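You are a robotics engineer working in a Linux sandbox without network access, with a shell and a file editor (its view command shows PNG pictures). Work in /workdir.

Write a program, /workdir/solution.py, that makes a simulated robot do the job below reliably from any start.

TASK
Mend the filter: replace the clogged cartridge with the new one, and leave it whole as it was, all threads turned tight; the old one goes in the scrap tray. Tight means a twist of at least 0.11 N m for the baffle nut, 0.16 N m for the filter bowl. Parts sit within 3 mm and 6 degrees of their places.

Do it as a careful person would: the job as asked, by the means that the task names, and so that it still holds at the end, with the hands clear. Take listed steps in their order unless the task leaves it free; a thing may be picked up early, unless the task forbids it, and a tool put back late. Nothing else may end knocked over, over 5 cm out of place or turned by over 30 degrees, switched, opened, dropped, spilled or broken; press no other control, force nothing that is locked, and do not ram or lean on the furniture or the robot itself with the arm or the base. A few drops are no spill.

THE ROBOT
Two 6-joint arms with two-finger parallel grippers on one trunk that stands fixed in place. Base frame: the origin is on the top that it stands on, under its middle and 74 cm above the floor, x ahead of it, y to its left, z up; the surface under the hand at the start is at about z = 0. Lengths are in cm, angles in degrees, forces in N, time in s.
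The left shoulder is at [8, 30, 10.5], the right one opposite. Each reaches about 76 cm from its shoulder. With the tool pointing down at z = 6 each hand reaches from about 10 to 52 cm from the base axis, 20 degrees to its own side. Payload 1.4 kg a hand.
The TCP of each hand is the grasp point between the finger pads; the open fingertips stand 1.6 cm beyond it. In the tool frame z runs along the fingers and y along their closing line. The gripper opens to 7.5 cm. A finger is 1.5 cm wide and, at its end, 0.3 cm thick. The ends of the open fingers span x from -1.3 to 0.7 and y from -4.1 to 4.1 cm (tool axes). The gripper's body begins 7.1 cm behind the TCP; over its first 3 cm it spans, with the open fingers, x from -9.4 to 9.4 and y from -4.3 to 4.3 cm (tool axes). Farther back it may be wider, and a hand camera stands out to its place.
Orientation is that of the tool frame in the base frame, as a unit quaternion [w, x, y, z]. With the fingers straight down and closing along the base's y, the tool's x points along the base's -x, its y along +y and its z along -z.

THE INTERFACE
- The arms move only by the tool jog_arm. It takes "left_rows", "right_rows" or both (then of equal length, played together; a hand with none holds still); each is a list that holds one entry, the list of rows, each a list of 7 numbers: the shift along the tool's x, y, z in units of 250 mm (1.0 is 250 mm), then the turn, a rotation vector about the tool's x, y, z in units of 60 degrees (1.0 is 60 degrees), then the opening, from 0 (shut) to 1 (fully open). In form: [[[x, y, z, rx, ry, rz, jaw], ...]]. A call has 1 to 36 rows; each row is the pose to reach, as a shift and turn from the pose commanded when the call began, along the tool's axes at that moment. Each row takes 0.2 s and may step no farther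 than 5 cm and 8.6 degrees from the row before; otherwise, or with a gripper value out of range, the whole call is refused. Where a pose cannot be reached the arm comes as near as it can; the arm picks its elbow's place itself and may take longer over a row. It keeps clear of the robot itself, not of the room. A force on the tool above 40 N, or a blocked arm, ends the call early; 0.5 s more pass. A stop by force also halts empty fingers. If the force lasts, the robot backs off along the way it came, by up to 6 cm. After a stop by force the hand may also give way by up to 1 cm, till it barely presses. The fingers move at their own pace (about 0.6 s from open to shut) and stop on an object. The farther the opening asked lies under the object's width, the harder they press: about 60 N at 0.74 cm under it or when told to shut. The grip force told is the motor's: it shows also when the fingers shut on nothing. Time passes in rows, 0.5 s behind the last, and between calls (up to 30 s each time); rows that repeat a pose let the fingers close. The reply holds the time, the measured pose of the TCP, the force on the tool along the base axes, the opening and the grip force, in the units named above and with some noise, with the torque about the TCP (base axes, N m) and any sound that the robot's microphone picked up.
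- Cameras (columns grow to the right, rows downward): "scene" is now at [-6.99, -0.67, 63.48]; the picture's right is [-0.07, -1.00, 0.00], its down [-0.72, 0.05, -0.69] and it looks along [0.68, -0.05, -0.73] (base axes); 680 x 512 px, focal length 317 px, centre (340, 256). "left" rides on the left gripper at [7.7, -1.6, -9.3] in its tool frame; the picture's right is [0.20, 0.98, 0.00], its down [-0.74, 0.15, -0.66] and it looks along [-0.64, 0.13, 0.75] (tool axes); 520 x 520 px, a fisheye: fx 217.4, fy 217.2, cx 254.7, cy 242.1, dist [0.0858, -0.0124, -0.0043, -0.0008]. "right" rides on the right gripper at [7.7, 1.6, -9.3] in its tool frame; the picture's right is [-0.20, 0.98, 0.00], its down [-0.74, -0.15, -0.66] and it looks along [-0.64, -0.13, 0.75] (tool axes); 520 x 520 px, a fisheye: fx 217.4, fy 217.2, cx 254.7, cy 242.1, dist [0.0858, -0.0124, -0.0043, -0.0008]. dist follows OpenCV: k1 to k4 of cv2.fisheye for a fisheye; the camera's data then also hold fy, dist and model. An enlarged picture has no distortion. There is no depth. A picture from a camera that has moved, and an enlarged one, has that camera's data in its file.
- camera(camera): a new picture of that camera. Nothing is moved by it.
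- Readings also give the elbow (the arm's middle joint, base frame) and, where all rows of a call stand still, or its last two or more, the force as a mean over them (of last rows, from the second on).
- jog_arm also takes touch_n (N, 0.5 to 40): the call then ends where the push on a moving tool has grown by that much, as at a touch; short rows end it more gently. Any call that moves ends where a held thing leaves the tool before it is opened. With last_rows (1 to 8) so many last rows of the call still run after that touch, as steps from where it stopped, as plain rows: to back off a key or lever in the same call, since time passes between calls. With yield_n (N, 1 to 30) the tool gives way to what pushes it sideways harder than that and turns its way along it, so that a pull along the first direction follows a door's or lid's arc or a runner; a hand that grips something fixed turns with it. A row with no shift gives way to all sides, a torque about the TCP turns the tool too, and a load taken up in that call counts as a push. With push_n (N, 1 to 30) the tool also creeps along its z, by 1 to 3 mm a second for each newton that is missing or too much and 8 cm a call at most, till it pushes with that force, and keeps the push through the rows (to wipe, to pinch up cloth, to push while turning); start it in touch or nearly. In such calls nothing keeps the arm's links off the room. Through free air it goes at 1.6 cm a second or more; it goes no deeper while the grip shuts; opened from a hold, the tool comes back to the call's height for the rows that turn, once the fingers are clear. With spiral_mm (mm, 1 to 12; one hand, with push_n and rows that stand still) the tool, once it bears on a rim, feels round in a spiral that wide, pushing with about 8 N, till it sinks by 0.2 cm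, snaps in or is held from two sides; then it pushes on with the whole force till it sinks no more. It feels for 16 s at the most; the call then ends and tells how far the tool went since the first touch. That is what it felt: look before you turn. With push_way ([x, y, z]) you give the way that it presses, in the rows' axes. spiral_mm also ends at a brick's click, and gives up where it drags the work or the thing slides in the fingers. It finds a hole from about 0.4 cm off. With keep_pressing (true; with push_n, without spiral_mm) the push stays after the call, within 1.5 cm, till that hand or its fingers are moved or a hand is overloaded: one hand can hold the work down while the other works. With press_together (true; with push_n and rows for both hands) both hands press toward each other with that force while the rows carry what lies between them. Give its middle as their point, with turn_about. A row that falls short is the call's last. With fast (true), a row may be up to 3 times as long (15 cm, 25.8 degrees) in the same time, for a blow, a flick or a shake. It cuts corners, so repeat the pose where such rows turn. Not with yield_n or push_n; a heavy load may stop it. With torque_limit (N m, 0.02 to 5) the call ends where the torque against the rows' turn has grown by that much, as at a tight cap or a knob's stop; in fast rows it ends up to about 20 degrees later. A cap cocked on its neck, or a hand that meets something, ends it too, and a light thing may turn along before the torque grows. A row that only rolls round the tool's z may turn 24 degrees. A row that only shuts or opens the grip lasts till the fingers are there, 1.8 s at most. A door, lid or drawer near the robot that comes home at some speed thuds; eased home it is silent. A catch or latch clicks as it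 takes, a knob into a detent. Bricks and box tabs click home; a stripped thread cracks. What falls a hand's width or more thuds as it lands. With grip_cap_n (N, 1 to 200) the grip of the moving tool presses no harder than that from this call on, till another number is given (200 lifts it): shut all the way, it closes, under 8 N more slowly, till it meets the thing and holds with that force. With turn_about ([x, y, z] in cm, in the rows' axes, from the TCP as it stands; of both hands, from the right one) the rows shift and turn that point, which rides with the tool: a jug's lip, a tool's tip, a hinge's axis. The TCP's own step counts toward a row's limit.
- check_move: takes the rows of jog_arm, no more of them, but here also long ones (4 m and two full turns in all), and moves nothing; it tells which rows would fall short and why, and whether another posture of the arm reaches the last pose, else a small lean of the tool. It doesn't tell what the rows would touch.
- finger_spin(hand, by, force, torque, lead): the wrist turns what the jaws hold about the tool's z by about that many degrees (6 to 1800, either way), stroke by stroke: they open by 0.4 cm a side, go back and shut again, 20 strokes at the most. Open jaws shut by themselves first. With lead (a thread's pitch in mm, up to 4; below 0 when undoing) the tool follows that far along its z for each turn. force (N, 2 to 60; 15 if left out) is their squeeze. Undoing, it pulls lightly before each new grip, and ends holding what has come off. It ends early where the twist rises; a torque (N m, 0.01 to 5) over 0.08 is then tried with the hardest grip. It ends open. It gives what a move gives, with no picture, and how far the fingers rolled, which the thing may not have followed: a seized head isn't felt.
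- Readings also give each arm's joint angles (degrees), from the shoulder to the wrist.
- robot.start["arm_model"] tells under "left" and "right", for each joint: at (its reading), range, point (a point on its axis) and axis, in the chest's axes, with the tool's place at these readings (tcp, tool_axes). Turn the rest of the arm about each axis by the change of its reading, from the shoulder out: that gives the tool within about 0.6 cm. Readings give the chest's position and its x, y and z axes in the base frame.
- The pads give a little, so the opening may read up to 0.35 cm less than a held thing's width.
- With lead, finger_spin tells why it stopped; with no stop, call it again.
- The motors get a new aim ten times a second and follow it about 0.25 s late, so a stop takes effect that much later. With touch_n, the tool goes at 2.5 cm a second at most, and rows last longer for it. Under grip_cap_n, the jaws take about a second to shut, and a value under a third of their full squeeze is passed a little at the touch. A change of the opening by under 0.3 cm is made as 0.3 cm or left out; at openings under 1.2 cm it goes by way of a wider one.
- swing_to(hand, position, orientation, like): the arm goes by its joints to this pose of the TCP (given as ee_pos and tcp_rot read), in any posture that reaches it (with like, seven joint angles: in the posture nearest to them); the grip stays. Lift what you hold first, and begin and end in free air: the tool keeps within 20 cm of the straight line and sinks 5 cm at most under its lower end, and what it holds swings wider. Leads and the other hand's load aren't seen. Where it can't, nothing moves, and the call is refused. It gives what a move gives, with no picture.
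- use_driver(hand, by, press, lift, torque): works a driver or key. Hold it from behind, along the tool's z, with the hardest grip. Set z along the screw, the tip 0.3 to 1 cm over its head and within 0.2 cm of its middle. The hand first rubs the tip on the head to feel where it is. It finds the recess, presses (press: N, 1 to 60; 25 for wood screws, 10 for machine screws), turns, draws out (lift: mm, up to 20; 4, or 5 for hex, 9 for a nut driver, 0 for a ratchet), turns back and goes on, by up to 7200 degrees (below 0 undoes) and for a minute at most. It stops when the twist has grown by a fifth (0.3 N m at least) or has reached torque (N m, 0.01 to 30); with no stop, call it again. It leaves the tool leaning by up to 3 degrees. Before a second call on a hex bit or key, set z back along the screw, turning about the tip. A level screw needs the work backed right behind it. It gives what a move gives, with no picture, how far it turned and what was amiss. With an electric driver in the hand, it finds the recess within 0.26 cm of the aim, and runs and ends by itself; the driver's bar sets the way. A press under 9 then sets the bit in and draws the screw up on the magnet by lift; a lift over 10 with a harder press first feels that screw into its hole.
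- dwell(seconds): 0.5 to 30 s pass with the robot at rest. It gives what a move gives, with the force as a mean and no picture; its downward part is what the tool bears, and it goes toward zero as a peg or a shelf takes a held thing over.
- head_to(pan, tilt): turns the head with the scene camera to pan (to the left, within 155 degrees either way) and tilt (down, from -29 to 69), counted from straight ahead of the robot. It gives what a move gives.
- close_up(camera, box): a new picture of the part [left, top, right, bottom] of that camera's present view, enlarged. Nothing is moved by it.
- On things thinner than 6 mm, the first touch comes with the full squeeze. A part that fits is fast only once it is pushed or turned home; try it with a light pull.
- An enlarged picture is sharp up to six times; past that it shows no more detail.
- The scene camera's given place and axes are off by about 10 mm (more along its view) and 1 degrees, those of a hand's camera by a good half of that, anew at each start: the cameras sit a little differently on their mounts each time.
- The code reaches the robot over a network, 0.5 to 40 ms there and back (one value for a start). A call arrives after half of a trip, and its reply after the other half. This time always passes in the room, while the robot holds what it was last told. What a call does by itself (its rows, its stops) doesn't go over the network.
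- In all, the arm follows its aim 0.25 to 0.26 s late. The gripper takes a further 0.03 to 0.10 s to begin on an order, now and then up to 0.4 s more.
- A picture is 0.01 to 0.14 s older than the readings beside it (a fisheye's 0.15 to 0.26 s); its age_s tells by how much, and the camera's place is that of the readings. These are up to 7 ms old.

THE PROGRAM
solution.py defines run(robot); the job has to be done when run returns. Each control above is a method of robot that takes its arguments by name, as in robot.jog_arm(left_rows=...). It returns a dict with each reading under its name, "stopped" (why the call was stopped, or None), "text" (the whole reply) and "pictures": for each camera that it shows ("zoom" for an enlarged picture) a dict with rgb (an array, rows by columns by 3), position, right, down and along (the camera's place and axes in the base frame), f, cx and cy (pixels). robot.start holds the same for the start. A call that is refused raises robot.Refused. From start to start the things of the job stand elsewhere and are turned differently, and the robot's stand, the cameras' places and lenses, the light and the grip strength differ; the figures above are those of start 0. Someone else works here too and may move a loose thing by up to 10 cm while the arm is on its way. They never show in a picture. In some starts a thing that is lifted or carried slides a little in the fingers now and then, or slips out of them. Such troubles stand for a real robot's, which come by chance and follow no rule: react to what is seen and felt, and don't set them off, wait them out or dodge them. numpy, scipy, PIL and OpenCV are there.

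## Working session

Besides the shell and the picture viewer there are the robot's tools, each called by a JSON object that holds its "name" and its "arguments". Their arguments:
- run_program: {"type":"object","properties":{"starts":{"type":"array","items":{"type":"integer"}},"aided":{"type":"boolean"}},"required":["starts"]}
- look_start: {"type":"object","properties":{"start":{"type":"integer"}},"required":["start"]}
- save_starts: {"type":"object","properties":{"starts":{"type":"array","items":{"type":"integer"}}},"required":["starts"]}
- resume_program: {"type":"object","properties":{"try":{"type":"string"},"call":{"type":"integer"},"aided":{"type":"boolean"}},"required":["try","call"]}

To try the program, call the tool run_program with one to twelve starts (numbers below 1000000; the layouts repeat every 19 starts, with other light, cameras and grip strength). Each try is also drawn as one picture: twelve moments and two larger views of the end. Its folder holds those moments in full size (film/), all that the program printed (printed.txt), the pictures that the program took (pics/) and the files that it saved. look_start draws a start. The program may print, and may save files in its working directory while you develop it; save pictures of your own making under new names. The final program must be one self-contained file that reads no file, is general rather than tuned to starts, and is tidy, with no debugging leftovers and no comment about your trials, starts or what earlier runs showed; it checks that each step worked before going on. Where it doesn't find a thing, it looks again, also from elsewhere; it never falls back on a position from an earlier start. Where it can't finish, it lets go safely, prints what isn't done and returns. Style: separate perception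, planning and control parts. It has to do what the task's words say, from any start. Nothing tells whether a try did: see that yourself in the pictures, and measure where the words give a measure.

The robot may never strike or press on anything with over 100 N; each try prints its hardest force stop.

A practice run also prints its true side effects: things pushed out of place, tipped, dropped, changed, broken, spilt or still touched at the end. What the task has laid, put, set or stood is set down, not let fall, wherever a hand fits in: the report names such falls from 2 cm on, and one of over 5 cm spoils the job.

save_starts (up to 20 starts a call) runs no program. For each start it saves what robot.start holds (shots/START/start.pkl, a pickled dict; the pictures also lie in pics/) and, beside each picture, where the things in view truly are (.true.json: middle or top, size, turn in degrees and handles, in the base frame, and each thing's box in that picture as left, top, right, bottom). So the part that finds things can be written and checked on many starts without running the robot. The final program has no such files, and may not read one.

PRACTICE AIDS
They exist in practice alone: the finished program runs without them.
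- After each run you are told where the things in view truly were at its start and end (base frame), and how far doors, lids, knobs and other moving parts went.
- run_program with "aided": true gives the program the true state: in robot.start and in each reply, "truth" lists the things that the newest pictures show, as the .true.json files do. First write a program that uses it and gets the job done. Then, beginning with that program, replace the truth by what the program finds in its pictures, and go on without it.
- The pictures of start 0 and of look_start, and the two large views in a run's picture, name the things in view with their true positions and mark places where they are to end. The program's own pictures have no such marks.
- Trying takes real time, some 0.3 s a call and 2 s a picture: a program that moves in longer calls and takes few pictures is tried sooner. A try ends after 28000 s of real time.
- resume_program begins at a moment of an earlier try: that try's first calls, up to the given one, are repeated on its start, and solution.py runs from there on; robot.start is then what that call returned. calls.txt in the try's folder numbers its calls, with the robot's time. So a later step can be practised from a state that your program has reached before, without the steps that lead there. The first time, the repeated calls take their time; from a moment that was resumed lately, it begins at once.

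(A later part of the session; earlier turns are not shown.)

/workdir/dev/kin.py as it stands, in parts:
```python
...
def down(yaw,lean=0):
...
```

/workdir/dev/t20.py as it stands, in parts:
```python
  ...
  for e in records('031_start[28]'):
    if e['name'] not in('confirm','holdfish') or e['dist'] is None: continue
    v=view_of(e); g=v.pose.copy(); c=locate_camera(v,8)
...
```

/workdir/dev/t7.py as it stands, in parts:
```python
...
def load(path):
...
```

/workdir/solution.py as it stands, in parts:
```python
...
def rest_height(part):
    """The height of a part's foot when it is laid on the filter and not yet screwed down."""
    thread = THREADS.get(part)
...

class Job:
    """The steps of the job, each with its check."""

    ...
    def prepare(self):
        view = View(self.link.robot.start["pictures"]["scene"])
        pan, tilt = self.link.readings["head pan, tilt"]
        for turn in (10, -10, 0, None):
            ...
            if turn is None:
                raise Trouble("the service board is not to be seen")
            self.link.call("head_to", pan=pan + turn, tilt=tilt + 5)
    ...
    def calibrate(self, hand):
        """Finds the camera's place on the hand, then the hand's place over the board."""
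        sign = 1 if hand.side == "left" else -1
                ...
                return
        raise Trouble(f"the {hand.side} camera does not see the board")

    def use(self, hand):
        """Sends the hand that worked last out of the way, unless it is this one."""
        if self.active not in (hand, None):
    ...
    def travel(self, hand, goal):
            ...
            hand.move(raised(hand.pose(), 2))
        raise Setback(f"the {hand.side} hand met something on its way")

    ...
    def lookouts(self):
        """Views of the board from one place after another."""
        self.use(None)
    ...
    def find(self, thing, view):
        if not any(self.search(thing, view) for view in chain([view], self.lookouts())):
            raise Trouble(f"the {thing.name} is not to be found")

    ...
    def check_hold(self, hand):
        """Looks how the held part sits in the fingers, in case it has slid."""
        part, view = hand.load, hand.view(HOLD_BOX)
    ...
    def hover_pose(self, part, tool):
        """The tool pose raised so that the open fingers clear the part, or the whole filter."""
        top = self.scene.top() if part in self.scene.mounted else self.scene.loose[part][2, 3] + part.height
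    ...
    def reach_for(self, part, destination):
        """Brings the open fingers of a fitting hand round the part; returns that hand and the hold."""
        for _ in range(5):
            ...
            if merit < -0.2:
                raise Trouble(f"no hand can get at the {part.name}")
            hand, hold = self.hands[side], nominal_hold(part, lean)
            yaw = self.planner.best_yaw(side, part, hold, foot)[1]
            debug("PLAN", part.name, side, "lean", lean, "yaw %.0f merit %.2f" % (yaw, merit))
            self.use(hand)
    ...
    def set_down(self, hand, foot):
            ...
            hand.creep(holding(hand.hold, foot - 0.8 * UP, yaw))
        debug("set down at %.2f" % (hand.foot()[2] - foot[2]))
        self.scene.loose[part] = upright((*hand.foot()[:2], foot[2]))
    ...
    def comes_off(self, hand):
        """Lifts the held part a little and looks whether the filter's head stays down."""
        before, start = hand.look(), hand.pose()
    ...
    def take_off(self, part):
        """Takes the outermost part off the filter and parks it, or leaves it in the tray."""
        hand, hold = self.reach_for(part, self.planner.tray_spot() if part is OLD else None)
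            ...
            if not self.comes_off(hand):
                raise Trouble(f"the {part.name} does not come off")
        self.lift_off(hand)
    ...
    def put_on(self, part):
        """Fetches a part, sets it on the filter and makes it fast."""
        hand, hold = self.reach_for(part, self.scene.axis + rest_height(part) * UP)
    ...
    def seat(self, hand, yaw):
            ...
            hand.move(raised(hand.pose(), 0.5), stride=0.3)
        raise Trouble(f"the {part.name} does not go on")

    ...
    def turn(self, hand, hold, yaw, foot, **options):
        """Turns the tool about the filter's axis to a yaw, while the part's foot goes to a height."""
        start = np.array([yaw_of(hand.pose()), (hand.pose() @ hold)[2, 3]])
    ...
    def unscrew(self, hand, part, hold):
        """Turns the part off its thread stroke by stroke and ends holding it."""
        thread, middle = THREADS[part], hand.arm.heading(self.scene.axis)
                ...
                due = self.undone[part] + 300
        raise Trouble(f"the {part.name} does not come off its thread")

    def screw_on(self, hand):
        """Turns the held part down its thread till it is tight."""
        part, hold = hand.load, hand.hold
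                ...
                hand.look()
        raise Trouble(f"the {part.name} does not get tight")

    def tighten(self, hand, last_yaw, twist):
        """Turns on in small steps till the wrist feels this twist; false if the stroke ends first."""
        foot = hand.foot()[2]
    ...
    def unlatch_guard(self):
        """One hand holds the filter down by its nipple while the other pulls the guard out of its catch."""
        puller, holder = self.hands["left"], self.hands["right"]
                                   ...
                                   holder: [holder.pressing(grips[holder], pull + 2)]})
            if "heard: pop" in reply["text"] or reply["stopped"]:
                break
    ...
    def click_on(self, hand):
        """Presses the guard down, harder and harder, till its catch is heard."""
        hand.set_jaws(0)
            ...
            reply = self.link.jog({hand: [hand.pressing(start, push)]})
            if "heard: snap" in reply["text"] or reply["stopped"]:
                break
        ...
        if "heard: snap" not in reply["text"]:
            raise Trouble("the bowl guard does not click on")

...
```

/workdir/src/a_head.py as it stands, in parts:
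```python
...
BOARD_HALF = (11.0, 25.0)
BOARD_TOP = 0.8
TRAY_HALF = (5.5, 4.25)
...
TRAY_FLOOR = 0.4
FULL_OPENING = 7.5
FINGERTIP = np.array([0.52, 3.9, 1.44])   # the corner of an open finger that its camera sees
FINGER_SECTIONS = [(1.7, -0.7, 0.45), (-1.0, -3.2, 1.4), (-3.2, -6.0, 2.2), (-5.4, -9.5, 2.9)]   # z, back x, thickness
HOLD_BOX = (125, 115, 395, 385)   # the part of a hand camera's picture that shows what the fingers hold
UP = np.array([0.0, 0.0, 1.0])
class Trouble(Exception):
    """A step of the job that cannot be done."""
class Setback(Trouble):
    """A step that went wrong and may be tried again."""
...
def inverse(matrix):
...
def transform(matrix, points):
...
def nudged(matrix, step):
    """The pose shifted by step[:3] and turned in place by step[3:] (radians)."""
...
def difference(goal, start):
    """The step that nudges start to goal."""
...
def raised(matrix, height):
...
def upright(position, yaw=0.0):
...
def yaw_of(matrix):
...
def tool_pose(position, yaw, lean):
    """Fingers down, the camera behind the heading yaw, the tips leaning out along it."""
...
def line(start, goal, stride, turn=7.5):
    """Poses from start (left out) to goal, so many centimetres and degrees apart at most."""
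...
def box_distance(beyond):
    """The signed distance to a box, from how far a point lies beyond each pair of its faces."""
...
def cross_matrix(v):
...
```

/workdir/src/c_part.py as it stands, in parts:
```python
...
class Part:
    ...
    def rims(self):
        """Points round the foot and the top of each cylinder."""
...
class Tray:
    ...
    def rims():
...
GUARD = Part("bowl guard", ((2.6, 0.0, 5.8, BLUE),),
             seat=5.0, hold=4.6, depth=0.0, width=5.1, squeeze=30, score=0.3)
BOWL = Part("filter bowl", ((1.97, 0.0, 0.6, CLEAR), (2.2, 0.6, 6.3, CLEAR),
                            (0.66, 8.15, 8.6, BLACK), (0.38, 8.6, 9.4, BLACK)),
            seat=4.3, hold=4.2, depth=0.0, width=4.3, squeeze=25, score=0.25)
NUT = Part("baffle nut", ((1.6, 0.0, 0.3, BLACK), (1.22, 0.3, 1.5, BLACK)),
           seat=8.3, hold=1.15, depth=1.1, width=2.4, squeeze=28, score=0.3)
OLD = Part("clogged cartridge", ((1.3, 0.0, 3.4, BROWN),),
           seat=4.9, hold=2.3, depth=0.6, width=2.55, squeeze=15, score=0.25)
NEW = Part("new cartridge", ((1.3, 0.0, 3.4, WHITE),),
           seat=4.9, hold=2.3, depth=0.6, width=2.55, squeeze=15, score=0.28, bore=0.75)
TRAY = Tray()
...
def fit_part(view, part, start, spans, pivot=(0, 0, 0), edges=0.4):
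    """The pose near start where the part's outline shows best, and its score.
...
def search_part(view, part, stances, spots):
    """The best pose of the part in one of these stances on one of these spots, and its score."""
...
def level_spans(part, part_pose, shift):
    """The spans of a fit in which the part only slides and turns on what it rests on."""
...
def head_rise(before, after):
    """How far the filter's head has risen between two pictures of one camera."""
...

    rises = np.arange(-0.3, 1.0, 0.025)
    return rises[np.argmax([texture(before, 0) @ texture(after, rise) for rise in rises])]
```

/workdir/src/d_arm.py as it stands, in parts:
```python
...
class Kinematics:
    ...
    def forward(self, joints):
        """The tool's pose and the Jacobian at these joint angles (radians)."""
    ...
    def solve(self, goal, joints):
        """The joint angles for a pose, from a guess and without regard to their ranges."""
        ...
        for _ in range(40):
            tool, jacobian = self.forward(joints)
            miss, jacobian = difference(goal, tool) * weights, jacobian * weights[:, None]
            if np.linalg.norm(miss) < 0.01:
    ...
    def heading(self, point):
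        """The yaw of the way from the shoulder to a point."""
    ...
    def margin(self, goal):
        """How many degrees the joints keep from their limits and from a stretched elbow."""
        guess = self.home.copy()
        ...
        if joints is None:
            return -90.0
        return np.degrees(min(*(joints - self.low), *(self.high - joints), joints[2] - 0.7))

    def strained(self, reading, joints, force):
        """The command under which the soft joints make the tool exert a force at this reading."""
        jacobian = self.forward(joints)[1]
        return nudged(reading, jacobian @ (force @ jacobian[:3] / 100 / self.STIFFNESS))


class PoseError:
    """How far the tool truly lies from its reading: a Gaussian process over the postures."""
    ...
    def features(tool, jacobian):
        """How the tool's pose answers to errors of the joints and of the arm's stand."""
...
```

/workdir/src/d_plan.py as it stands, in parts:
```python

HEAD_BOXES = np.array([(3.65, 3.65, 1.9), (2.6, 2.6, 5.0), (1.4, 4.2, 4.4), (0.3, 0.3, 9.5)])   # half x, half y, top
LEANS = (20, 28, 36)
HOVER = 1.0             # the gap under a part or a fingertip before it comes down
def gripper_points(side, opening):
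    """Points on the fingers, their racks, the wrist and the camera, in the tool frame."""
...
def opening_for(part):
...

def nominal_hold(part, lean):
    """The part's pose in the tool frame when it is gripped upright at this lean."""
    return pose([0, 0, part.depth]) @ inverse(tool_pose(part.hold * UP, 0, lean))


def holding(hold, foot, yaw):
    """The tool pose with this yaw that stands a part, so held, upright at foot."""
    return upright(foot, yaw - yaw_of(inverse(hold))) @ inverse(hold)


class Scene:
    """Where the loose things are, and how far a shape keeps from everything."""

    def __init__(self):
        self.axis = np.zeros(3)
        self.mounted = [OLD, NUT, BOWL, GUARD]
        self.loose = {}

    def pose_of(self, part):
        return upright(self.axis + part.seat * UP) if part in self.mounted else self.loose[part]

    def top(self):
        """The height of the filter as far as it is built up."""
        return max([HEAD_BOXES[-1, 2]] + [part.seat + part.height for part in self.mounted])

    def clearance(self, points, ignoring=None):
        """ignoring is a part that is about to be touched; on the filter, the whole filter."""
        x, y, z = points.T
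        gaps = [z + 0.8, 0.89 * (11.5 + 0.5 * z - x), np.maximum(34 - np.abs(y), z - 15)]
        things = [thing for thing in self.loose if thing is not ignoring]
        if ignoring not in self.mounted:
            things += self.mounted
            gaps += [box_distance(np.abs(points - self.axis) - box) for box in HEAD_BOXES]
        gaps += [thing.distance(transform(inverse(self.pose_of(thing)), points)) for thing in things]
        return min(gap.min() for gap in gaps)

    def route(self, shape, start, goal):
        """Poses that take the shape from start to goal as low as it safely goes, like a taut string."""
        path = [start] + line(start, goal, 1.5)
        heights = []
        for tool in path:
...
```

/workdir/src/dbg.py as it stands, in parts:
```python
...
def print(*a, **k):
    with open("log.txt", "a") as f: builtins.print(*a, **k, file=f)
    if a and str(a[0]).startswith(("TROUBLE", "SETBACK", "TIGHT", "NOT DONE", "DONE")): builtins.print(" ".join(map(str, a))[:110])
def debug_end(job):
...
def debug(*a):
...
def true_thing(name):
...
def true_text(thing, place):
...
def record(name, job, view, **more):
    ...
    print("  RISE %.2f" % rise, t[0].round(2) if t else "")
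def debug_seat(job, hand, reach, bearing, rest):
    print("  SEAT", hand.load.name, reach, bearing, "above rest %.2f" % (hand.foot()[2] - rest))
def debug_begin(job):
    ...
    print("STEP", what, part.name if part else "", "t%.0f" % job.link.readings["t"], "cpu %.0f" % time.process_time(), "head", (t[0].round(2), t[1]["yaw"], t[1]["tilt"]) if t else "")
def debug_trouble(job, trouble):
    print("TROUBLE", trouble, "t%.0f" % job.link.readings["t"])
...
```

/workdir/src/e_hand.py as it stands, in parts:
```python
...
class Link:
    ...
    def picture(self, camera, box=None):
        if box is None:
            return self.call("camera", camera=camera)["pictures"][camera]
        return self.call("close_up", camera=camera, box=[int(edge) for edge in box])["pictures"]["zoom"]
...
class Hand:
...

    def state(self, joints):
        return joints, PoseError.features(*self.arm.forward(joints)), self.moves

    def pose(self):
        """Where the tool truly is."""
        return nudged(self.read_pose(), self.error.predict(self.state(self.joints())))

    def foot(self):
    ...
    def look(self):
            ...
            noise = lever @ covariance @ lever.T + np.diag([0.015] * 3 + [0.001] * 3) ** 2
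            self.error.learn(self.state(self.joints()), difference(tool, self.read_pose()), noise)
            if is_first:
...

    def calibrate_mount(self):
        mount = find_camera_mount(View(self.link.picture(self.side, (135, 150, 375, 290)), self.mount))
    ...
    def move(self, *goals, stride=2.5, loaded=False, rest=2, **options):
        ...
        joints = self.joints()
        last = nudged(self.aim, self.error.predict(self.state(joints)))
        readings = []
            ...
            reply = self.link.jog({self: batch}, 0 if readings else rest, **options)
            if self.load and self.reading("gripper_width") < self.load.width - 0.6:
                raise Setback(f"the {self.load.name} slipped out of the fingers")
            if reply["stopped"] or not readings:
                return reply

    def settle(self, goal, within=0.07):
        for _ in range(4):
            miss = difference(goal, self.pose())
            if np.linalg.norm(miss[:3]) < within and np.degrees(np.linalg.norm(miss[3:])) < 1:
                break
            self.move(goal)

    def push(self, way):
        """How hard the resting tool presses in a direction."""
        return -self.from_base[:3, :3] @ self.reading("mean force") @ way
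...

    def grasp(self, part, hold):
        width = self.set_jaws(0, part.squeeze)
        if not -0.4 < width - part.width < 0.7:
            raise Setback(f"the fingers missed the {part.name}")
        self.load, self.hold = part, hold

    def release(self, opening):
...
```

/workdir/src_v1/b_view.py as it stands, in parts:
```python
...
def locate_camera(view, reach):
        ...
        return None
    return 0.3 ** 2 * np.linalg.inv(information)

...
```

```bash
cd /workdir; rm -rf src_v2; cp -r src src_v2; python3 - <<'E'
import re
def sub(path, old, new, count=1):
    s=open(path).read(); assert s.count(old)>=1,(path,old); open(path,'w').write(s.replace(old,new) if count==0 else s.replace(old,new,count))
# ---- arm
p='src/d_arm.py'
sub(p,'''        """How many degrees the joints keep from their limits and from a stretched elbow."""''',
'''        """How far a pose keeps from the joints' limits, a stretched elbow and the arm's own stand; 1 is ample."""''')
sub(p,'''            return -90.0
        return np.degrees(min(*(joints - self.low), *(self.high - joints), joints[2] - 0.7))''',
'''            return -9.0
        from_stand = np.linalg.norm((transform(goal, CAMERA) - self.points[0])[:2])
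        from_limits = np.degrees(min(*(joints - self.low), *(self.high - joints), joints[2] - 0.7))
        return min(from_limits / 10, (from_stand - 11) / 3)''')
sub(p,'''        jacobian = self.forward(joints)[1]
        return nudged(reading, jacobian @ (force @ jacobian[:3] / 100 / self.STIFFNESS))''',
'''        tool, jacobian = self.forward(joints)
        return reading @ inverse(tool) @ self.forward(joints + force @ jacobian[:3] / 100 / self.STIFFNESS)[0]''')
s=open(p).read()
s=s[:s.index('class PoseError')]+'''@dataclass(eq=False)
class Posture:
    """An arm's joints at one moment, and how the tool answers there to errors of the joints and the stand."""
    joints: np.ndarray
    moves: int
    by_joints: np.ndarray
    by_stand: np.ndarray

    @classmethod
    def of(cls, arm, joints, moves):
        tool, jacobian = arm.forward(joints)
        stand = np.block([[np.eye(3), -cross_matrix(tool[:3, 3])], [np.zeros((3, 3)), np.eye(3)]])
        return cls(joints, moves, jacobian, stand * [1.5, 1.5, 0.3, 0.005, 0.005, 0.02])

    def gap(self, other):
        return np.degrees(np.linalg.norm(self.joints - other.joints))

    def covariance(self, other):
        """How the tool's error in this posture goes with that in another."""
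        gap, age = self.gap(other), abs(self.moves - other.moves)
        spread = (2.0 ** 2 + 0.5 ** 2 * np.exp(-0.5 * (gap / 60) ** 2)
                  + 0.2 ** 2 * np.exp(-0.5 * (gap / 20) ** 2) * 0.85 ** age)
        return (spread * np.radians(1) ** 2 * self.by_joints @ other.by_joints.T
                + (1 + 0.03 * 0.995 ** age) * self.by_stand @ other.by_stand.T)


@dataclass(eq=False)
class Fix:
    """A measurement: in this posture, slopes times the tool's error gave these values."""
    posture: Posture
    slopes: np.ndarray
    values: np.ndarray
    noise: np.ndarray

    def repeats(self, other):
        return len(self.values) == len(other.values) and self.posture.gap(other.posture) < 2


class PoseError:
    """How far the tool truly lies from its reading: a Gaussian process over the postures."""

    def __init__(self):
        self.fixes = []
        self.weights = []

    def learn(self, new):
        self.fixes = [fix for fix in self.fixes if not new.repeats(fix)][-39:] + [new]
        gram = np.block([[a.slopes @ a.posture.covariance(b.posture) @ b.slopes.T + (a.noise if a is b else 0)
                          for b in self.fixes] for a in self.fixes])
        weights = np.linalg.solve(gram, np.concatenate([fix.values for fix in self.fixes]))
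        shares = np.split(weights, np.cumsum([len(fix.values) for fix in self.fixes]))
        self.weights = [share @ fix.slopes for fix, share in zip(self.fixes, shares)]

    def predict(self, posture):
        return sum((posture.covariance(fix.posture) @ weight for fix, weight in zip(self.fixes, self.weights)),
                   np.zeros(6))


'''
open(p,'w').write(s)
sub('src/a_head.py','FINGERTIP =','CAMERA = np.array([7.7, 0.0, -9.3])       # about where a hand camera rides on its tool\nFINGERTIP =')
sub('src/b_view.py','return 0.3 ** 2 * np.linalg.inv(information)','return 0.5 ** 2 * np.linalg.inv(information)')
p='src/c_part.py'
sub(p,'seat=5.0, hold=4.6, depth=0.0','seat=5.0, hold=4.1, depth=0.6')
sub(p,'seat=4.3, hold=4.2, depth=0.0','seat=4.3, hold=3.7, depth=0.6')
sub(p,'hold=1.15, depth=1.1','hold=1.22, depth=1.1')
sub(p,'rises = np.arange(-0.3, 1.0, 0.025)','rises = np.arange(-0.3, 1.2, 0.025)')

# ---- plan
p='src/d_plan.py'
s=open(p).read()
s=s[:s.index('def nominal_hold')]+'''def nominal_hold(part, lean):
    """The part's pose in the tool frame when it is gripped upright at this lean."""
    return pose([0, 0, part.depth]) @ inverse(tool_pose(part.hold * UP, 0, lean))


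def holding(hold, foot, yaw):
    """The tool pose with this yaw that stands a part, so held, upright at foot."""
    return upright(foot, yaw - yaw_of(inverse(hold))) @ inverse(hold)


def is_on_axis(point):
    return np.hypot(*point[:2]) < 1.5


class Scene:
    """Where the things are that no hand carries, and how far a shape keeps from them."""

    def __init__(self):
        self.places = {part: upright(part.seat * UP) for part in (OLD, NUT, BOWL, GUARD)}

    def foot(self, thing):
        return self.places[thing][:3, 3].copy()

    def is_mounted(self, thing):
        return thing in self.places and is_on_axis(self.foot(thing))

    def is_scrapped(self, part):
        return np.all(np.abs(transform(inverse(self.places[TRAY]), self.foot(part))[:2]) < TRAY_HALF)

    def top(self):
        """The height of the filter as far as it is built up."""
        return max([STUD_TOP] + [self.foot(part)[2] + part.height for part in self.places if self.is_mounted(part)])

    def clearance(self, points, ignoring=None):
        """ignoring is a loose part that is about to be touched."""
        x, y, z = points.T
        gaps = [z + 0.8, 0.89 * (11.5 + 0.5 * z - x), np.maximum(34 - np.abs(y), z - 15)]
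        gaps += [box_distance(np.abs(points) - box) for box in HEAD_BOXES]
        gaps += [thing.distance(transform(inverse(place), points))
                 for thing, place in self.places.items() if thing is not ignoring]
        return min(gap.min() for gap in gaps)

    def route(self, shape, start, goal):
        """Poses that take the shape from start to goal as low as it safely goes, like a taut string."""
        path = [start] + line(start, goal, 1.5)
        heights = []
        for tool in path:
            points = transform(tool, shape)
            rise = next((rise for rise in np.arange(0, 20, 0.5) if self.clearance(points + rise * UP) > 0.9), 20)
            heights.append(tool[2, 3] + rise + 0.5 * (rise > 0))
        taut = list(heights)
        for i, j in combinations(range(len(path)), 2):
            taut[i:j + 1] = np.maximum(taut[i:j + 1], np.linspace(heights[i], heights[j], j + 1 - i))
        return [raised(tool, height - tool[2, 3]) for tool, height in zip(path, taut)] + [goal]


class Planner:
    """Chooses hands, grips and places; a merit of 1 means ample room and reach."""

    def __init__(self, scene, arms):
        self.scene, self.arms = scene, arms
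        self.failures = []      # the hand, the place and the yaw of approaches that came to nothing

    def best_yaw(self, side, part, hold, foot):
        """The merit and the yaw of the best way to take or leave a part that stands at foot."""
        arm = self.arms[side]
        if is_on_axis(foot):
            tool = holding(hold, foot, arm.heading(foot))
            lift = self.scene.top() + HOVER - foot[2]
            return min(1.0, arm.margin(tool), arm.margin(raised(tool, lift))), arm.heading(foot)
        sight = np.linspace(CAMERA, transform(hold, part.height / 2 * UP), 8)
        shape = np.vstack([gripper_points(side, opening_for(part)), sight])
        options = []
        for swing in range(-90, 91, 15):
            yaw = arm.heading(foot) + swing
            tool = holding(hold, foot, yaw)
            points = transform(tool, shape)
            room = min(self.scene.clearance(points + rise * UP, part) for rise in (0, 2, 4, 6))
            failed = sum(hand == side and np.linalg.norm(place - foot) < 2 and abs(angle - yaw) < 20
                         for hand, place, angle in self.failures)
            options.append((min(room / 2, 1.0) - abs(swing) / 900 - 0.3 * failed, yaw, tool))
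        best = (-np.inf, None)
        for room, yaw, tool in sorted(options, key=lambda option: -option[0]):
            if room > best[0]:
                merit = min(room, arm.margin(tool), arm.margin(raised(tool, part.height + 2)))
                best = max(best, (merit, yaw), key=lambda option: option[0])
        return best

    def choose(self, part, feet, favourite="left"):
        """The merit, the hand and the lean that serve the part best at all of these places."""
        best = (-np.inf, None, None)
        for side, lean in product(sorted(self.arms, key=lambda side: side != favourite), LEANS):
            cost = (lean - LEANS[0]) / 100 + 0.2 * (side != favourite)
            if 1 - cost > best[0]:
                merit = min(self.best_yaw(side, part, nominal_hold(part, lean), foot)[0] for foot in feet)
                best = max(best, (merit - cost, side, lean), key=lambda option: option[0])
        return best

    def parking_spot(self, side, part, hold):
        """A free spot on the board that this hand reaches and that leaves the other parts within reach."""
        scene = self.scene
        spots = plane_grid((-0.5, 0), 7, 21, BOARD_TOP, 1.75).reshape(-1, 3)
        room = [(np.hypot(*spots.T[:2]) - HEAD_BOXES[0, 0] - part.radius) / (4.5 + 0.3 * part.height)]
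        for thing, place in scene.places.items():
            if not scene.is_mounted(thing):
                gap = thing.distance(transform(inverse(place), spots + UP)) - part.radius
                inside = thing is TRAY and np.all(np.abs(transform(inverse(place), spots)[:, :2]) < TRAY_HALF, axis=1)
                room.append(np.where(inside, 0, gap) / (3.5 + 0.35 * max(part.height, thing.height)))
        rank = np.minimum(np.min(room, axis=0), 1) - np.linalg.norm(spots - (-2, 9, 0), axis=1) / 200
        errands = [(OLD, self.tray_spot())]
        if NEW in scene.places and not scene.is_mounted(NEW):
            errands.append((NEW, scene.foot(NEW)))

        def access():
            return np.array([self.choose(other, [foot])[0] for other, foot in errands])

        best, unhindered = (-np.inf, None), access()
        for k in np.argsort(-rank)[:90]:
            if rank[k] < best[0]:
                break
            merit = min(rank[k], self.best_yaw(side, part, hold, spots[k])[0])
            if merit > best[0]:
                scene.places[part] = pose(spots[k])
                merit = min(merit, 1.1 + (access() - unhindered).min())
                del scene.places[part]
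            best = max(best, (merit, spots[k]), key=lambda option: option[0])
        return best[1]

    def tray_spot(self):
        return self.scene.foot(TRAY) + TRAY_FLOOR * UP


def seating_offsets(yaw):
    """Small level shifts to try a part at, the likeliest first; errors are greatest along the hand's yaw."""
    grid = [(0.15 * (i + j % 2 / 2), 0.13 * j, 0) for i in range(-4, 5) for j in range(-3, 4)]
    return transform(upright((0, 0, 0), yaw), sorted(grid, key=lambda shift: np.hypot(shift[0], 1.5 * shift[1]))[:27])


'''
s=s.replace('HEAD_BOXES = np.array([(3.65, 3.65, 1.9), (2.6, 2.6, 5.0), (1.4, 4.2, 4.4), (0.3, 0.3, 9.5)])   # half x, half y, top',
'STUD_TOP = 9.5\nHEAD_BOXES = np.array([(3.65, 3.65, 1.9), (2.6, 2.6, 5.0), (1.4, 4.2, 4.4), (0.3, 0.3, STUD_TOP)])   # half x, half y, top')
open(p,'w').write(s)

# ---- hand
p='src/e_hand.py'
sub(p,'''    def state(self, joints):
        return joints, PoseError.features(*self.arm.forward(joints)), self.moves

    def pose(self):
        """Where the tool truly is."""
        return nudged(self.read_pose(), self.error.predict(self.state(self.joints())))
''','''    def posture(self, joints=None):
        return Posture.of(self.arm, self.joints() if joints is None else joints, self.moves)

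    def pose(self):
        """Where the tool truly is."""
        return nudged(self.read_pose(), self.error.predict(self.posture()))
''')
sub(p,'self.error.learn(self.state(self.joints()), difference(tool, self.read_pose()), noise)','self.error.learn(Fix(self.posture(), np.eye(6), difference(tool, self.read_pose()), noise))')
sub(p,'self.state(joints)','self.posture(joints)',0)
sub(p,'''    def calibrate_mount(self):''','''    def correct(self, seen, truly):
        """Learns from a point that is seen beside its true place how far off the tool lies sideways."""
        tool, posture = self.pose(), self.posture()
        across = tool[:3, 1]
        slopes = np.r_[across, np.cross(seen - tool[:3, 3], across)][None]
        self.error.learn(Fix(posture, slopes, slopes @ self.error.predict(posture) + across @ (truly - seen), 0.07 ** 2))

    def calibrate_mount(self):''')
sub(p,'''            if self.load and self.reading("gripper_width") < self.load.width - 0.6:
                raise Setback(f"the {self.load.name} slipped out of the fingers")
''','''            if self.load and self.reading("gripper_width") < self.load.width - 0.6:
                part, self.load = self.load, None
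                raise Setback(f"the {part.name} slipped out of the fingers")
''')
sub(p,'''    def settle(self, goal, within=0.07):
        for _ in range(4):
            miss = difference(goal, self.pose())
            if np.linalg.norm(miss[:3]) < within and np.degrees(np.linalg.norm(miss[3:])) < 1:
                break
            self.move(goal)
''','''    def settle(self, goal, within=0.07):
        """Corrects the tool's pose a few times; returns how far from the goal it stays."""
        for tries_left in range(4, -1, -1):
            miss = difference(goal, self.pose())
            distance = np.linalg.norm(miss[:3])
            if not tries_left or distance < within and np.degrees(np.linalg.norm(miss[3:])) < 1:
                return distance
            self.move(goal)
''')
sub(p,'''    def grasp(self, part, hold):
        width = self.set_jaws(0, part.squeeze)
        if not -0.4 < width - part.width < 0.7:
            raise Setback(f"the fingers missed the {part.name}")
        self.load, self.hold = part, hold
''','''    def grasp(self, part, place):
        """Shuts the fingers, which centre it between them, on a part that stands at this place."""
        width = self.set_jaws(0, part.squeeze)
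        if not -0.4 < width - part.width < 0.85:
            raise Setback(f"the fingers missed the {part.name}")
        hold = inverse(self.pose()) @ place
        self.load, self.hold = part, pose((0, -transform(hold, part.hold * UP)[1], 0)) @ hold
''')
E
cat > src/f_job.py <<'E'


@dataclass(frozen=True)
class Thread:
    pitch: float
    turns: float
    torque: float       # N m to tighten it with, well above the least that counts as tight

    def lead(self, degrees):
        return self.pitch * degrees / 360


THREADS = {BOWL: Thread(0.2, 3, 0.28), NUT: Thread(0.1, 6, 0.2)}
STROKE = 120
NIPPLE = (13.5, 0.3, 1.6)       # the height, and the least and greatest width, of the bowl's drain nipple
TRIES = 4


def rest_height(part):
    """The height of a part's foot when it is laid on the filter and not yet screwed down."""
    thread = THREADS.get(part)
    return part.seat + (thread.pitch * thread.turns if thread else 0.0)


class Job:
    """The steps of the job, each with its check."""

    def __init__(self, robot):
        self.link = Link(robot)
        self.scene = Scene()
        self.hands = {}
        self.active = None
        self.is_latched = True

    # ---- getting about

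    def prepare(self):
        view = View(self.link.robot.start["pictures"]["scene"])
        pan, tilt = self.link.readings["head pan, tilt"]
        for turn in (10, -10, 0, None):
            self.board = find_board(view)
            if self.board is not None:
                break
            if turn is None:
                raise Trouble("the service board is not to be seen")
            self.link.call("head_to", pan=pan + turn, tilt=tilt + 5)
            view = View(self.link.picture("scene"))
        self.scene_error = inverse(view.told) @ self.board @ view.pose
        self.hands = {side: Hand(self.link, side, self.board) for side in ("left", "right")}
        self.planner = Planner(self.scene, {side: hand.arm for side, hand in self.hands.items()})
        for hand in reversed(self.hands.values()):
            self.calibrate(hand)
        view.board_colour = view.measure_board_colour()
        for thing in (TRAY, NEW):
            self.find(thing, view)

    def calibrate(self, hand):
        """Finds the camera's place on the hand, then the hand's place over the board."""
        sign = 1 if hand.side == "left" else -1
        hand.move(tool_pose(hand.pose()[:3, 3] + (-3, 0, 8), 0, 25))
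        for yaw, lean in ((0, 60), (25, 60), (-25, 45), (0, 25), (-25, 25)):
            hand.move(tool_pose(transform(hand.from_base, (37, sign * 30, 30)), sign * yaw, lean))
            if hand.calibrate_mount():
                break
        self.use(hand)
        for x, y, yaw in ((-13, 15, 0), (-10, 10, -20), (-13, 8, 0), (-8, 15, -30)):
            hand.move(tool_pose((x, sign * y, 18), sign * yaw, 18))
            hand.look()
            if hand.error.fixes:
                return
        raise Trouble(f"the {hand.side} camera does not see the board")

    def use(self, hand):
        """Sends the hand that worked last out of the way, unless it is this one."""
        if self.active not in (hand, None):
            idle = self.active
            sign = 1 if idle.side == "left" else -1
            self.travel(idle, tool_pose(transform(idle.from_base, (30, sign * 37, 23)), 0, 28))
        self.active = hand

    def travel(self, hand, goal):
        for _ in range(2):
            if not hand.move(*self.scene.route(hand.shape(), hand.pose(), goal))["stopped"]:
                return
            hand.move(raised(hand.pose(), 2))
        raise Setback(f"the {hand.side} hand met something on its way")

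    # ---- finding things

    def scene_view(self):
        view = View(self.link.picture("scene"))
        view.pose = expected = inverse(self.board) @ view.told @ self.scene_error
        if locate_camera(view, 8) is None:
            view.pose = expected
        view.board_colour = view.measure_board_colour()
        return view

    def lookouts(self):
        """Views of the board from one place after another."""
        self.use(None)
        yield self.scene_view()
        for (side, sign), x in product((("left", 1), ("right", -1)), (0, -10)):
            hand = self.hands[side]
            self.use(hand)
            spot = np.array([x, sign * 13, 19])
            self.travel(hand, tool_pose(spot, hand.arm.heading(spot), 28))
            yield hand.look()

    def search(self, thing, view):
        """Looks for a loose thing all over a view and notes where it is."""
        step = 1.0 if thing is TRAY else 0.5
        spots = plane_grid((0, 0), 13, 28, BOARD_TOP, step).reshape(-1, 3)
        spots = spots[np.abs(spots[:, :2]).max(axis=1) > 2.5 + min(thing.radius, 3)]
        spots[np.any(np.abs(spots[:, :2]) > BOARD_HALF, axis=1), 2] = 0
        stances = [upright((0, 0, 0), yaw) for yaw in (range(0, 180, 15) if thing is TRAY else [0])]
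        place, score = search_part(view, thing, stances, spots)
        debug_fit("search", self, thing, place, score, view)
        if score > thing.score:
            self.scene.places[thing] = place
        return score > thing.score

    def find(self, thing, view):
        if not any(self.search(thing, view) for view in chain([view], self.lookouts())):
            raise Trouble(f"the {thing.name} is not to be found")

    def confirm(self, thing, hand, view=None):
        """Checks that a thing is where it is expected, and takes note of any small offset."""
        view, expected = view or hand.look(), self.scene.places[thing]
        place, score = fit_part(view, thing, expected, level_spans(thing, expected, 1.0))
        debug_fit("confirm", self, thing, place, score, view)
        if score < thing.score:
            return False
        if self.scene.is_mounted(thing):
            hand.correct(*(transform(matrix, thing.hold * UP) for matrix in (place, expected)))
        else:
            self.scene.places[thing] = place
        return True

    def check_hold(self, hand):
        """Looks how the held part sits in the fingers, in case it has slid."""
        record("holdfish", self, hand.look(), part=hand.load.name, expected=hand.pose() @ hand.hold, tool=hand.pose())
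        part, view = hand.load, hand.view(HOLD_BOX)
        expected = hand.pose() @ hand.hold
        place, score = fit_part(view, part, expected, (1, 0.25, 1.2, 2, 20, 0), (0, 0, part.hold), edges=0.85)
        debug_hold(self, hand, view, expected, place, score)

    # ---- taking and leaving parts

    def hover_pose(self, part, tool):
        """The tool pose raised so that the open fingers clear the part, or the whole filter."""
        top = self.scene.top() if self.scene.is_mounted(part) else self.scene.foot(part)[2] + part.height
        return raised(tool, top + HOVER + 1.7 - tool[2, 3])

    def reach_for(self, part, destination):
        """Brings the open fingers of a fitting hand round the part; returns that hand and the hold."""
        for _ in range(5):
            foot = self.scene.foot(part)
            merit, side, lean = self.planner.choose(part, [foot] if destination is None else [foot, destination])
            if merit < -0.3:
                raise Trouble(f"no hand can get at the {part.name}")
            hand, hold = self.hands[side], nominal_hold(part, lean)
            yaw = self.planner.best_yaw(side, part, hold, foot)[1]
            debug("PLAN", part.name, side, "lean", lean, "yaw %.0f merit %.2f" % (yaw, merit))
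            self.use(hand)
            hand.opening = opening_for(part)
            self.travel(hand, self.hover_pose(part, holding(hold, foot, yaw)))
            view = hand.look()
            if self.confirm(part, hand, view):
                tool = holding(hold, self.scene.foot(part), yaw)
                hand.settle(self.hover_pose(part, tool), 0.15)
                if not hand.approach(tool):
                    if self.scene.is_mounted(part):
                        self.confirm(part, hand)
                    if hand.settle(tool) < 0.35:
                        return hand, hold
                hand.move(self.hover_pose(part, tool), stride=1.2)
            else:
                self.locate(part, view)
            self.planner.failures.append((side, foot, yaw))
        raise Trouble(f"the fingers do not get round the {part.name}")

    def locate(self, part, view):
        """Finds a part that is not where it should be."""
        self.scene.places.pop(part, None)
        self.find(part, view)

    def lift(self, hand, height):
        """Takes the held part up from where it stands till its foot is at this height."""
        del self.scene.places[hand.load]
        hand.move(raised(hand.pose(), height - hand.foot()[2]), stride=0.8)

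    def withdraw(self, hand, part):
        hand.release(opening_for(part))
        hand.move(self.hover_pose(part, hand.pose()), stride=1.2)

    def set_down(self, hand):
        """Stands the held part on a free spot of the board, or the clogged cartridge in the tray."""
        part = hand.load
        foot = self.planner.tray_spot() if part is OLD else self.planner.parking_spot(hand.side, part, hand.hold)
        yaw = self.planner.best_yaw(hand.side, part, hand.hold, foot)[1]
        self.travel(hand, holding(hand.hold, foot + (HOVER + 2.5 * (part is OLD)) * UP, yaw))
        self.check_hold(hand)
        if part is OLD:
            view = hand.look()
            view.hide(transform(hand.pose() @ hand.hold, part.rims()))
            if not self.confirm(TRAY, hand, view):
                self.find(TRAY, view)
                self.use(hand)
                yaw = self.planner.best_yaw(hand.side, part, hand.hold, self.planner.tray_spot())[1]
                self.travel(hand, holding(hand.hold, self.planner.tray_spot() + (HOVER + 2.5) * UP, yaw))
            foot = self.planner.tray_spot()
        hand.settle(holding(hand.hold, (*foot[:2], hand.foot()[2]), yaw), 0.2)
        if not hand.approach(holding(hand.hold, foot + 0.3 * UP, yaw)):
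            hand.creep(holding(hand.hold, foot - 0.8 * UP, yaw))
        debug("set down at %.2f" % (hand.foot()[2] - foot[2]))
        self.scene.places[part] = upright((*hand.foot()[:2], foot[2]), yaw_of(hand.pose() @ hand.hold))
        self.withdraw(hand, part)
        self.confirm(part, hand)

    def comes_off(self, hand):
        """Lifts the held part a little and looks whether the filter's head stays down."""
        before, start = hand.look(), hand.pose()
        hand.move(raised(start, 1.0), stride=0.25)
        if hand.pose()[2, 3] < start[2, 3] + 0.85:
            hand.move(raised(start, 1.0), stride=0.25)
        rise = head_rise(before, hand.look())
        debug_rise(self, rise)
        if rise > 0.25:
            hand.move(start, stride=0.15)
        return rise <= 0.25

    def take_off(self, part):
        """Takes the outermost part off the filter and parks it, or leaves it in the tray."""
        if not self.scene.is_mounted(part) and (part is not OLD or self.scene.is_scrapped(part)):
            return
        if self.is_latched:
            self.unlatch_guard()
        hand, hold = self.reach_for(part, self.planner.tray_spot() if part is OLD else None)
        is_mounted = self.scene.is_mounted(part)
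        if part in THREADS:
            self.unscrew(hand, part, hold)
        else:
            hand.grasp(part, self.scene.places[part])
            if is_mounted and not self.comes_off(hand):
                self.is_latched = part is GUARD
                raise Setback(f"the {part.name} does not come off")
        self.lift(hand, HOVER + (max(STUD_TOP, *(self.scene.foot(other)[2] + other.height for other in self.scene.places
                                                 if other is not part)) if is_mounted else BOARD_TOP))
        self.set_down(hand)

    def put_on(self, part):
        """Fetches a part, sets it on the filter and makes it fast."""
        hand, hold = self.reach_for(part, rest_height(part) * UP)
        hand.grasp(part, self.scene.places[part])
        if not self.scene.is_mounted(part):
            self.lift(hand, hand.foot()[2] + HOVER)
            self.check_hold(hand)
            yaw = hand.arm.heading(np.zeros(3))
            if part is GUARD:
                yaw = np.clip(yaw_of(inverse(hand.hold)), yaw - STROKE / 2, yaw + STROKE / 2)
            self.travel(hand, holding(hand.hold, (self.scene.top() + HOVER) * UP, yaw))
            self.check_hold(hand)
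            self.seat(hand, yaw)
        if part in THREADS:
            self.screw_on(hand, hold)
        elif part is GUARD:
            self.click_on(hand)
        self.scene.places[part] = upright(part.seat * UP)
        self.withdraw(hand, part)
        self.confirm(part, hand)

    def touch_down(self, hand, offset, yaw):
        """Lowers the held part over the filter till it bears; returns how far above its place it then is."""
        rest = offset + rest_height(hand.load) * UP
        hand.settle(holding(hand.hold, offset + hand.foot()[2] * UP, yaw), 0.05)
        if hand.foot()[2] < rest[2] + 1.3 or not hand.approach(holding(hand.hold, rest + 1.1 * UP, yaw)):
            hand.creep(holding(hand.hold, rest - 0.8 * UP, yaw))
        debug_seat(self, hand, offset, yaw, rest[2])
        return hand.foot()[2] - rest[2]

    def seat(self, hand, yaw):
        """Lowers the held part into its place, trying a little aside where it catches."""
        part, low_enough = hand.load, 0.45
        if part is NUT:     # it sinks so little that the stud's top is felt first, for comparison
            low_enough = self.touch_down(hand, 0.5 * hand.pose()[:3, 1] * (1, 1, 0), yaw) - 0.3
            hand.move(raised(hand.pose(), 0.5), stride=0.3)
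        for offset in seating_offsets(yaw):
            height = self.touch_down(hand, offset, yaw)
            if height < low_enough:
                self.scene.places[part] = upright(rest_height(part) * UP)
                return
            if height < 1.5:
                low_enough = max(low_enough, height - 0.4)
            hand.move(raised(hand.pose(), 0.5), stride=0.3)
        raise Setback(f"the {part.name} does not go on")

    # ---- threads

    def turn(self, hand, hold, yaw, foot, **options):
        """Turns the tool about the filter's axis to a yaw, while the part's foot goes to a height."""
        start = np.array([yaw_of(hand.pose()), (hand.pose() @ hold)[2, 3]])
        steps = np.linspace(start, (yaw, foot), int(abs(yaw - start[0]) / 7) + 2)[1:]
        return hand.move(*[holding(hold, z * UP, angle) for angle, z in steps], **options)

    def regrip(self, hand, part, hold, yaw, look):
        hand.release(part.width + 1.2)
        self.turn(hand, hold, yaw, self.scene.foot(part)[2])
        if look:
            self.confirm(part, hand)
            hand.settle(holding(hold, self.scene.foot(part), yaw))
        hand.grasp(part, self.scene.places[part])

    def threaded(self, part, degrees):
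        """The height of the part's foot after it is undone by so many more degrees."""
        return np.clip(self.scene.foot(part)[2] + THREADS[part].lead(degrees), part.seat, rest_height(part))

    def unscrew(self, hand, part, hold):
        """Turns the part off its thread stroke by stroke and ends holding it."""
        thread, middle = THREADS[part], hand.arm.heading(np.zeros(3))
        due = (rest_height(part) - self.scene.foot(part)[2]) / thread.lead(1) + 120
        for stroke in range(int(6 * thread.turns) + 6):
            self.regrip(hand, part, hold, middle - STROKE / 2, look=stroke % 6 < 2)
            is_last = due <= STROKE / 2
            sweep = STROKE / 2 if is_last else STROKE
            foot = self.threaded(part, sweep)
            self.turn(hand, hold, middle - STROKE / 2 + sweep, foot)
            self.scene.places[part] = upright(foot * UP)
            due -= sweep
            if stroke % 6 == 0:
                hand.look()
            if is_last:
                if self.comes_off(hand):
                    return
                due = 300
        raise Trouble(f"the {part.name} does not come off its thread")

    def screw_on(self, hand, hold):
        """Turns the held part down its thread till it is tight."""
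        part, middle = hand.load, hand.arm.heading(np.zeros(3))
        thread, drag = THREADS[part], []
        for stroke in range(int(3 * thread.turns) + 6):
            if stroke:
                self.regrip(hand, part, hold, middle + STROKE / 2, look=stroke % 6 == 1)
            start, grip = yaw_of(hand.pose()), hold if stroke else hand.hold
            reply = self.turn(hand, grip, middle - STROKE / 2, self.threaded(part, -STROKE) - 0.05,
                              torque_limit=thread.torque / 2)
            twist = hand.reading("torque")[2]
            if drag and (reply["stopped"] or twist - np.median(drag) > thread.torque / 2):
                if self.tighten(hand, grip, middle - STROKE / 2 - 10, np.median(drag) + thread.torque):
                    debug("TIGHT", part.name, "stroke", stroke, "+%.0f" % (start - yaw_of(hand.pose())), "Tz", hand.reading("torque")[2], "drag %.2f" % np.median(drag))
                    return
            else:
                drag.append(twist)
            self.scene.places[part] = upright(self.threaded(part, yaw_of(hand.pose()) - start) * UP)
            if stroke == 0:
                hand.look()
        raise Trouble(f"the {part.name} does not get tight")

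    @staticmethod
    def tighten(hand, hold, last_yaw, twist):
        """Turns on in small steps till the wrist feels this twist; false if the stroke ends first."""
        foot = (hand.pose() @ hold)[2, 3]
        for yaw in np.arange(yaw_of(hand.pose()) - 3, last_yaw, -3):
            hand.move(holding(hold, foot * UP, yaw), loaded=True)
            if hand.reading("torque")[2] > twist:
                return True
        return False

    # ---- the guard's catch

    def close_in(self, hand, grip, standoff):
        """Brings a hand from the side to a grip on the filter; false if it meets something first."""
        self.travel(hand, raised(grip @ pose((0, 0, -standoff - 3)), 4))
        self.confirm(GUARD, hand)
        hand.move(raised(grip @ pose((0, 0, -standoff)), 1))
        self.confirm(GUARD, hand)
        if hand.approach(grip):
            return False
        self.confirm(GUARD, hand)
        return hand.settle(grip, 0.1) < 0.4

    def back_out(self, hand, opening):
        hand.release(opening)
        hand.move(raised(hand.pose() @ pose((0, 0, -5)), 1), raised(hand.pose() @ pose((0, 0, -7)), 4))

    def unlatch_guard(self):
        """One hand holds the filter down by its nipple while the other pulls the guard out of its catch."""
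        puller, holder = self.hands["left"], self.hands["right"]
        self.use(holder)
        holder.opening, puller.opening = 3.0, FULL_OPENING
        if (self.close_in(holder, tool_pose(NIPPLE[0] * UP, 110, 72) @ pose((0, 0, -0.3)), 3)
                and NIPPLE[1] < holder.set_jaws(0, 25) < NIPPLE[2]):
            if self.close_in(puller, tool_pose((GUARD.seat + 4.5) * UP, -70, 58), 5):
                puller.set_jaws(0)
                self.is_latched = not self.pull_apart(puller, holder)
            self.back_out(puller, FULL_OPENING)
        self.back_out(holder, 3.0)
        if self.is_latched:
            self.active = puller
            self.use(holder)
            raise Setback("the bowl guard does not come out of its catch")

    def pull_apart(self, puller, holder):
        """Pulls harder and harder, then eases off; true if the catch was heard to give."""
        grips = {hand: hand.read_pose() for hand in (puller, holder)}
        for pull in np.arange(4, 45, 2):
            reply = self.link.jog({puller: [puller.pressing(grips[puller], -pull)],
                                   holder: [holder.pressing(grips[holder], min(pull + 1, 33))]})
            if "heard: pop" in reply["text"] or reply["stopped"]:
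                break
        debug("PULL", pull, "heard: pop" in reply["text"])
        self.link.jog({hand: [nudged(hand.aim, difference(grip, hand.aim) * k / 10) for k in range(1, 11)]
                       for hand, grip in grips.items()})
        return "heard: pop" in reply["text"]

    def click_on(self, hand):
        """Presses the guard down, harder and harder, till its catch is heard."""
        hand.set_jaws(0)
        start = hand.aim = hand.read_pose()
        for push in np.arange(3, 50, 2):
            reply = self.link.jog({hand: [hand.pressing(start, push)]})
            if "heard: snap" in reply["text"] or reply["stopped"]:
                break
        debug("CLICK", push, "heard: snap" in reply["text"])
        self.link.jog({hand: line(hand.aim, start, 0.2)})
        if "heard: snap" not in reply["text"]:
            raise Setback("the bowl guard does not click on")

    # ---- setbacks

    def recover(self, part):
        """Frees the hand after a setback and finds out where the part is now."""
        hand = self.active
        if hand is None or self.is_latched and hand.load is None:
            return
        if hand.load and part not in self.scene.places:
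            if is_on_axis(hand.foot()):
                hand.move(raised(hand.pose(), max(self.scene.top() + HOVER - hand.foot()[2], 0)), stride=0.8)
            self.set_down(hand)
        elif part in self.scene.places:
            self.withdraw(hand, part)
        else:
            debug_trouble(self, "lost " + part.name, "SETBACK")
            hand.release(opening_for(part))
            hand.move(raised(hand.pose(), max(part.height, 3)), stride=1.2)
            self.locate(part, hand.look())

    def persist(self, step, part):
        """Does a step, and after a setback does it again."""
        for tries_left in reversed(range(TRIES)):
            try:
                debug_step(self, step.__name__, part)
                return step(part)
            except Setback as setback:
                debug_trouble(self, setback, "SETBACK")
                if not tries_left:
                    raise
                self.recover(part)


def run(robot):
    job = Job(robot)
    debug_begin(job)
    try:
        job.prepare()
        for part in (GUARD, BOWL, NUT, OLD):
            job.persist(job.take_off, part)
        for part in (NEW, NUT, BOWL, GUARD):
            job.persist(job.put_on, part)
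        job.use(None)
        debug_step(job, "end", None)
    except Trouble as trouble:
        debug_trouble(job, trouble, "TROUBLE")


E
python3 - <<'E'
p='/workdir/src/dbg.py'
s=open(p).read()
s=s[:s.index('def debug_trouble')]+'''def debug_trouble(job, trouble, word):
    print(word, trouble, "t%.0f" % job.link.readings["t"])
    if not job.hands: return
    for v in ([job.active.view()] if job.active else []) + [job.scene_view()]:
        record("trouble", job, v, part="")
    for n in ("bowl guard", "filter bowl", "baffle nut", "cartridge", "clogged cartridge", "filter head", "scrap tray"):
        t = true_thing(n)
        if t: print("  TRUE", n, t[0].round(1), t[1]["yaw"], t[1]["tilt"])
'''
s=s.replace('''def debug_seat(job, hand, reach, bearing, rest):
    print("  SEAT", hand.load.name, reach, bearing, "above rest %.2f" % (hand.foot()[2] - rest))''','''def debug_seat(job, hand, offset, yaw, rest):
    back = upright((0, 0, 0), -yaw)
    print("  SEAT", hand.load.name, transform(back, offset)[:2].round(2), "at", transform(back, hand.foot())[:2].round(2), "above rest %.2f" % (hand.foot()[2] - rest), true_text(hand.load, hand.pose() @ hand.hold))''')
s=s.replace('"TIGHT", "NOT DONE"','"NOT DONE"')
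open(p,'w').write(s)
E
cat dev/t17.py
```

```text
from data import *
np.set_printoptions(precision=1,suppress=True,linewidth=200)
for n in range(19):
    s=pickle.load(open(f'/workdir/shots/{n}/start.pkl','rb'))
    v=View(s['pictures']['scene']); B=find_board(v); v.board_colour=v.measure_board_colour()
    sc=Scene()
    sc.loose[NEW]=search_part(v,NEW,[np.eye(4)],plane_grid((0,0),11,25,.8,.5).reshape(-1,3))[0]
    sc.loose[TRAY]=search_part(v,TRAY,[pose(axes=rotation(UP*np.radians(y))) for y in range(0,180,15)],plane_grid((0,0),9,23,.8,1).reshape(-1,3))[0]
    arms={side:Kinematics(s['arm_model'][side],inverse(B)@pose(s['chest position'])) for side in('left','right')}
    pl=Planner(sc,arms); t=time.time(); out=[n,B[:2,3].round(),'new',sc.loose[NEW][:2,3]]
    for part in(GUARD,BOWL,NUT):
        m,side,lean=pl.choose(part,[sc.pose_of(part)[:3,3]]); sc.mounted.remove(part)
        p=pl.parking_spot(side,part,nominal_hold(part,lean)); sc.loose[part]=pose(p)
        out+=[part.name.split()[1],side[0],lean,p[:2],'%.1f'%pl.best_yaw(side,part,nominal_hold(part,lean),p)[0]]
    m,side,lean=pl.choose(OLD,[sc.pose_of(OLD)[:3,3],pl.tray_spot()]);out+=['old',side[0],lean,'%.2f'%m]; sc.mounted.remove(OLD); sc.loose[OLD]=pose(pl.tray_spot())
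    for part in(NEW,NUT,BOWL,GUARD):
        m,side,lean=pl.choose(part,[sc.pose_of(part)[:3,3],UP*part.seat]);out+=['|',side[0],lean,'%.2f'%m]; del sc.loose[part]; sc.mounted.append(part)
    print(*out,'%.1fs'%(time.time()-t))
```

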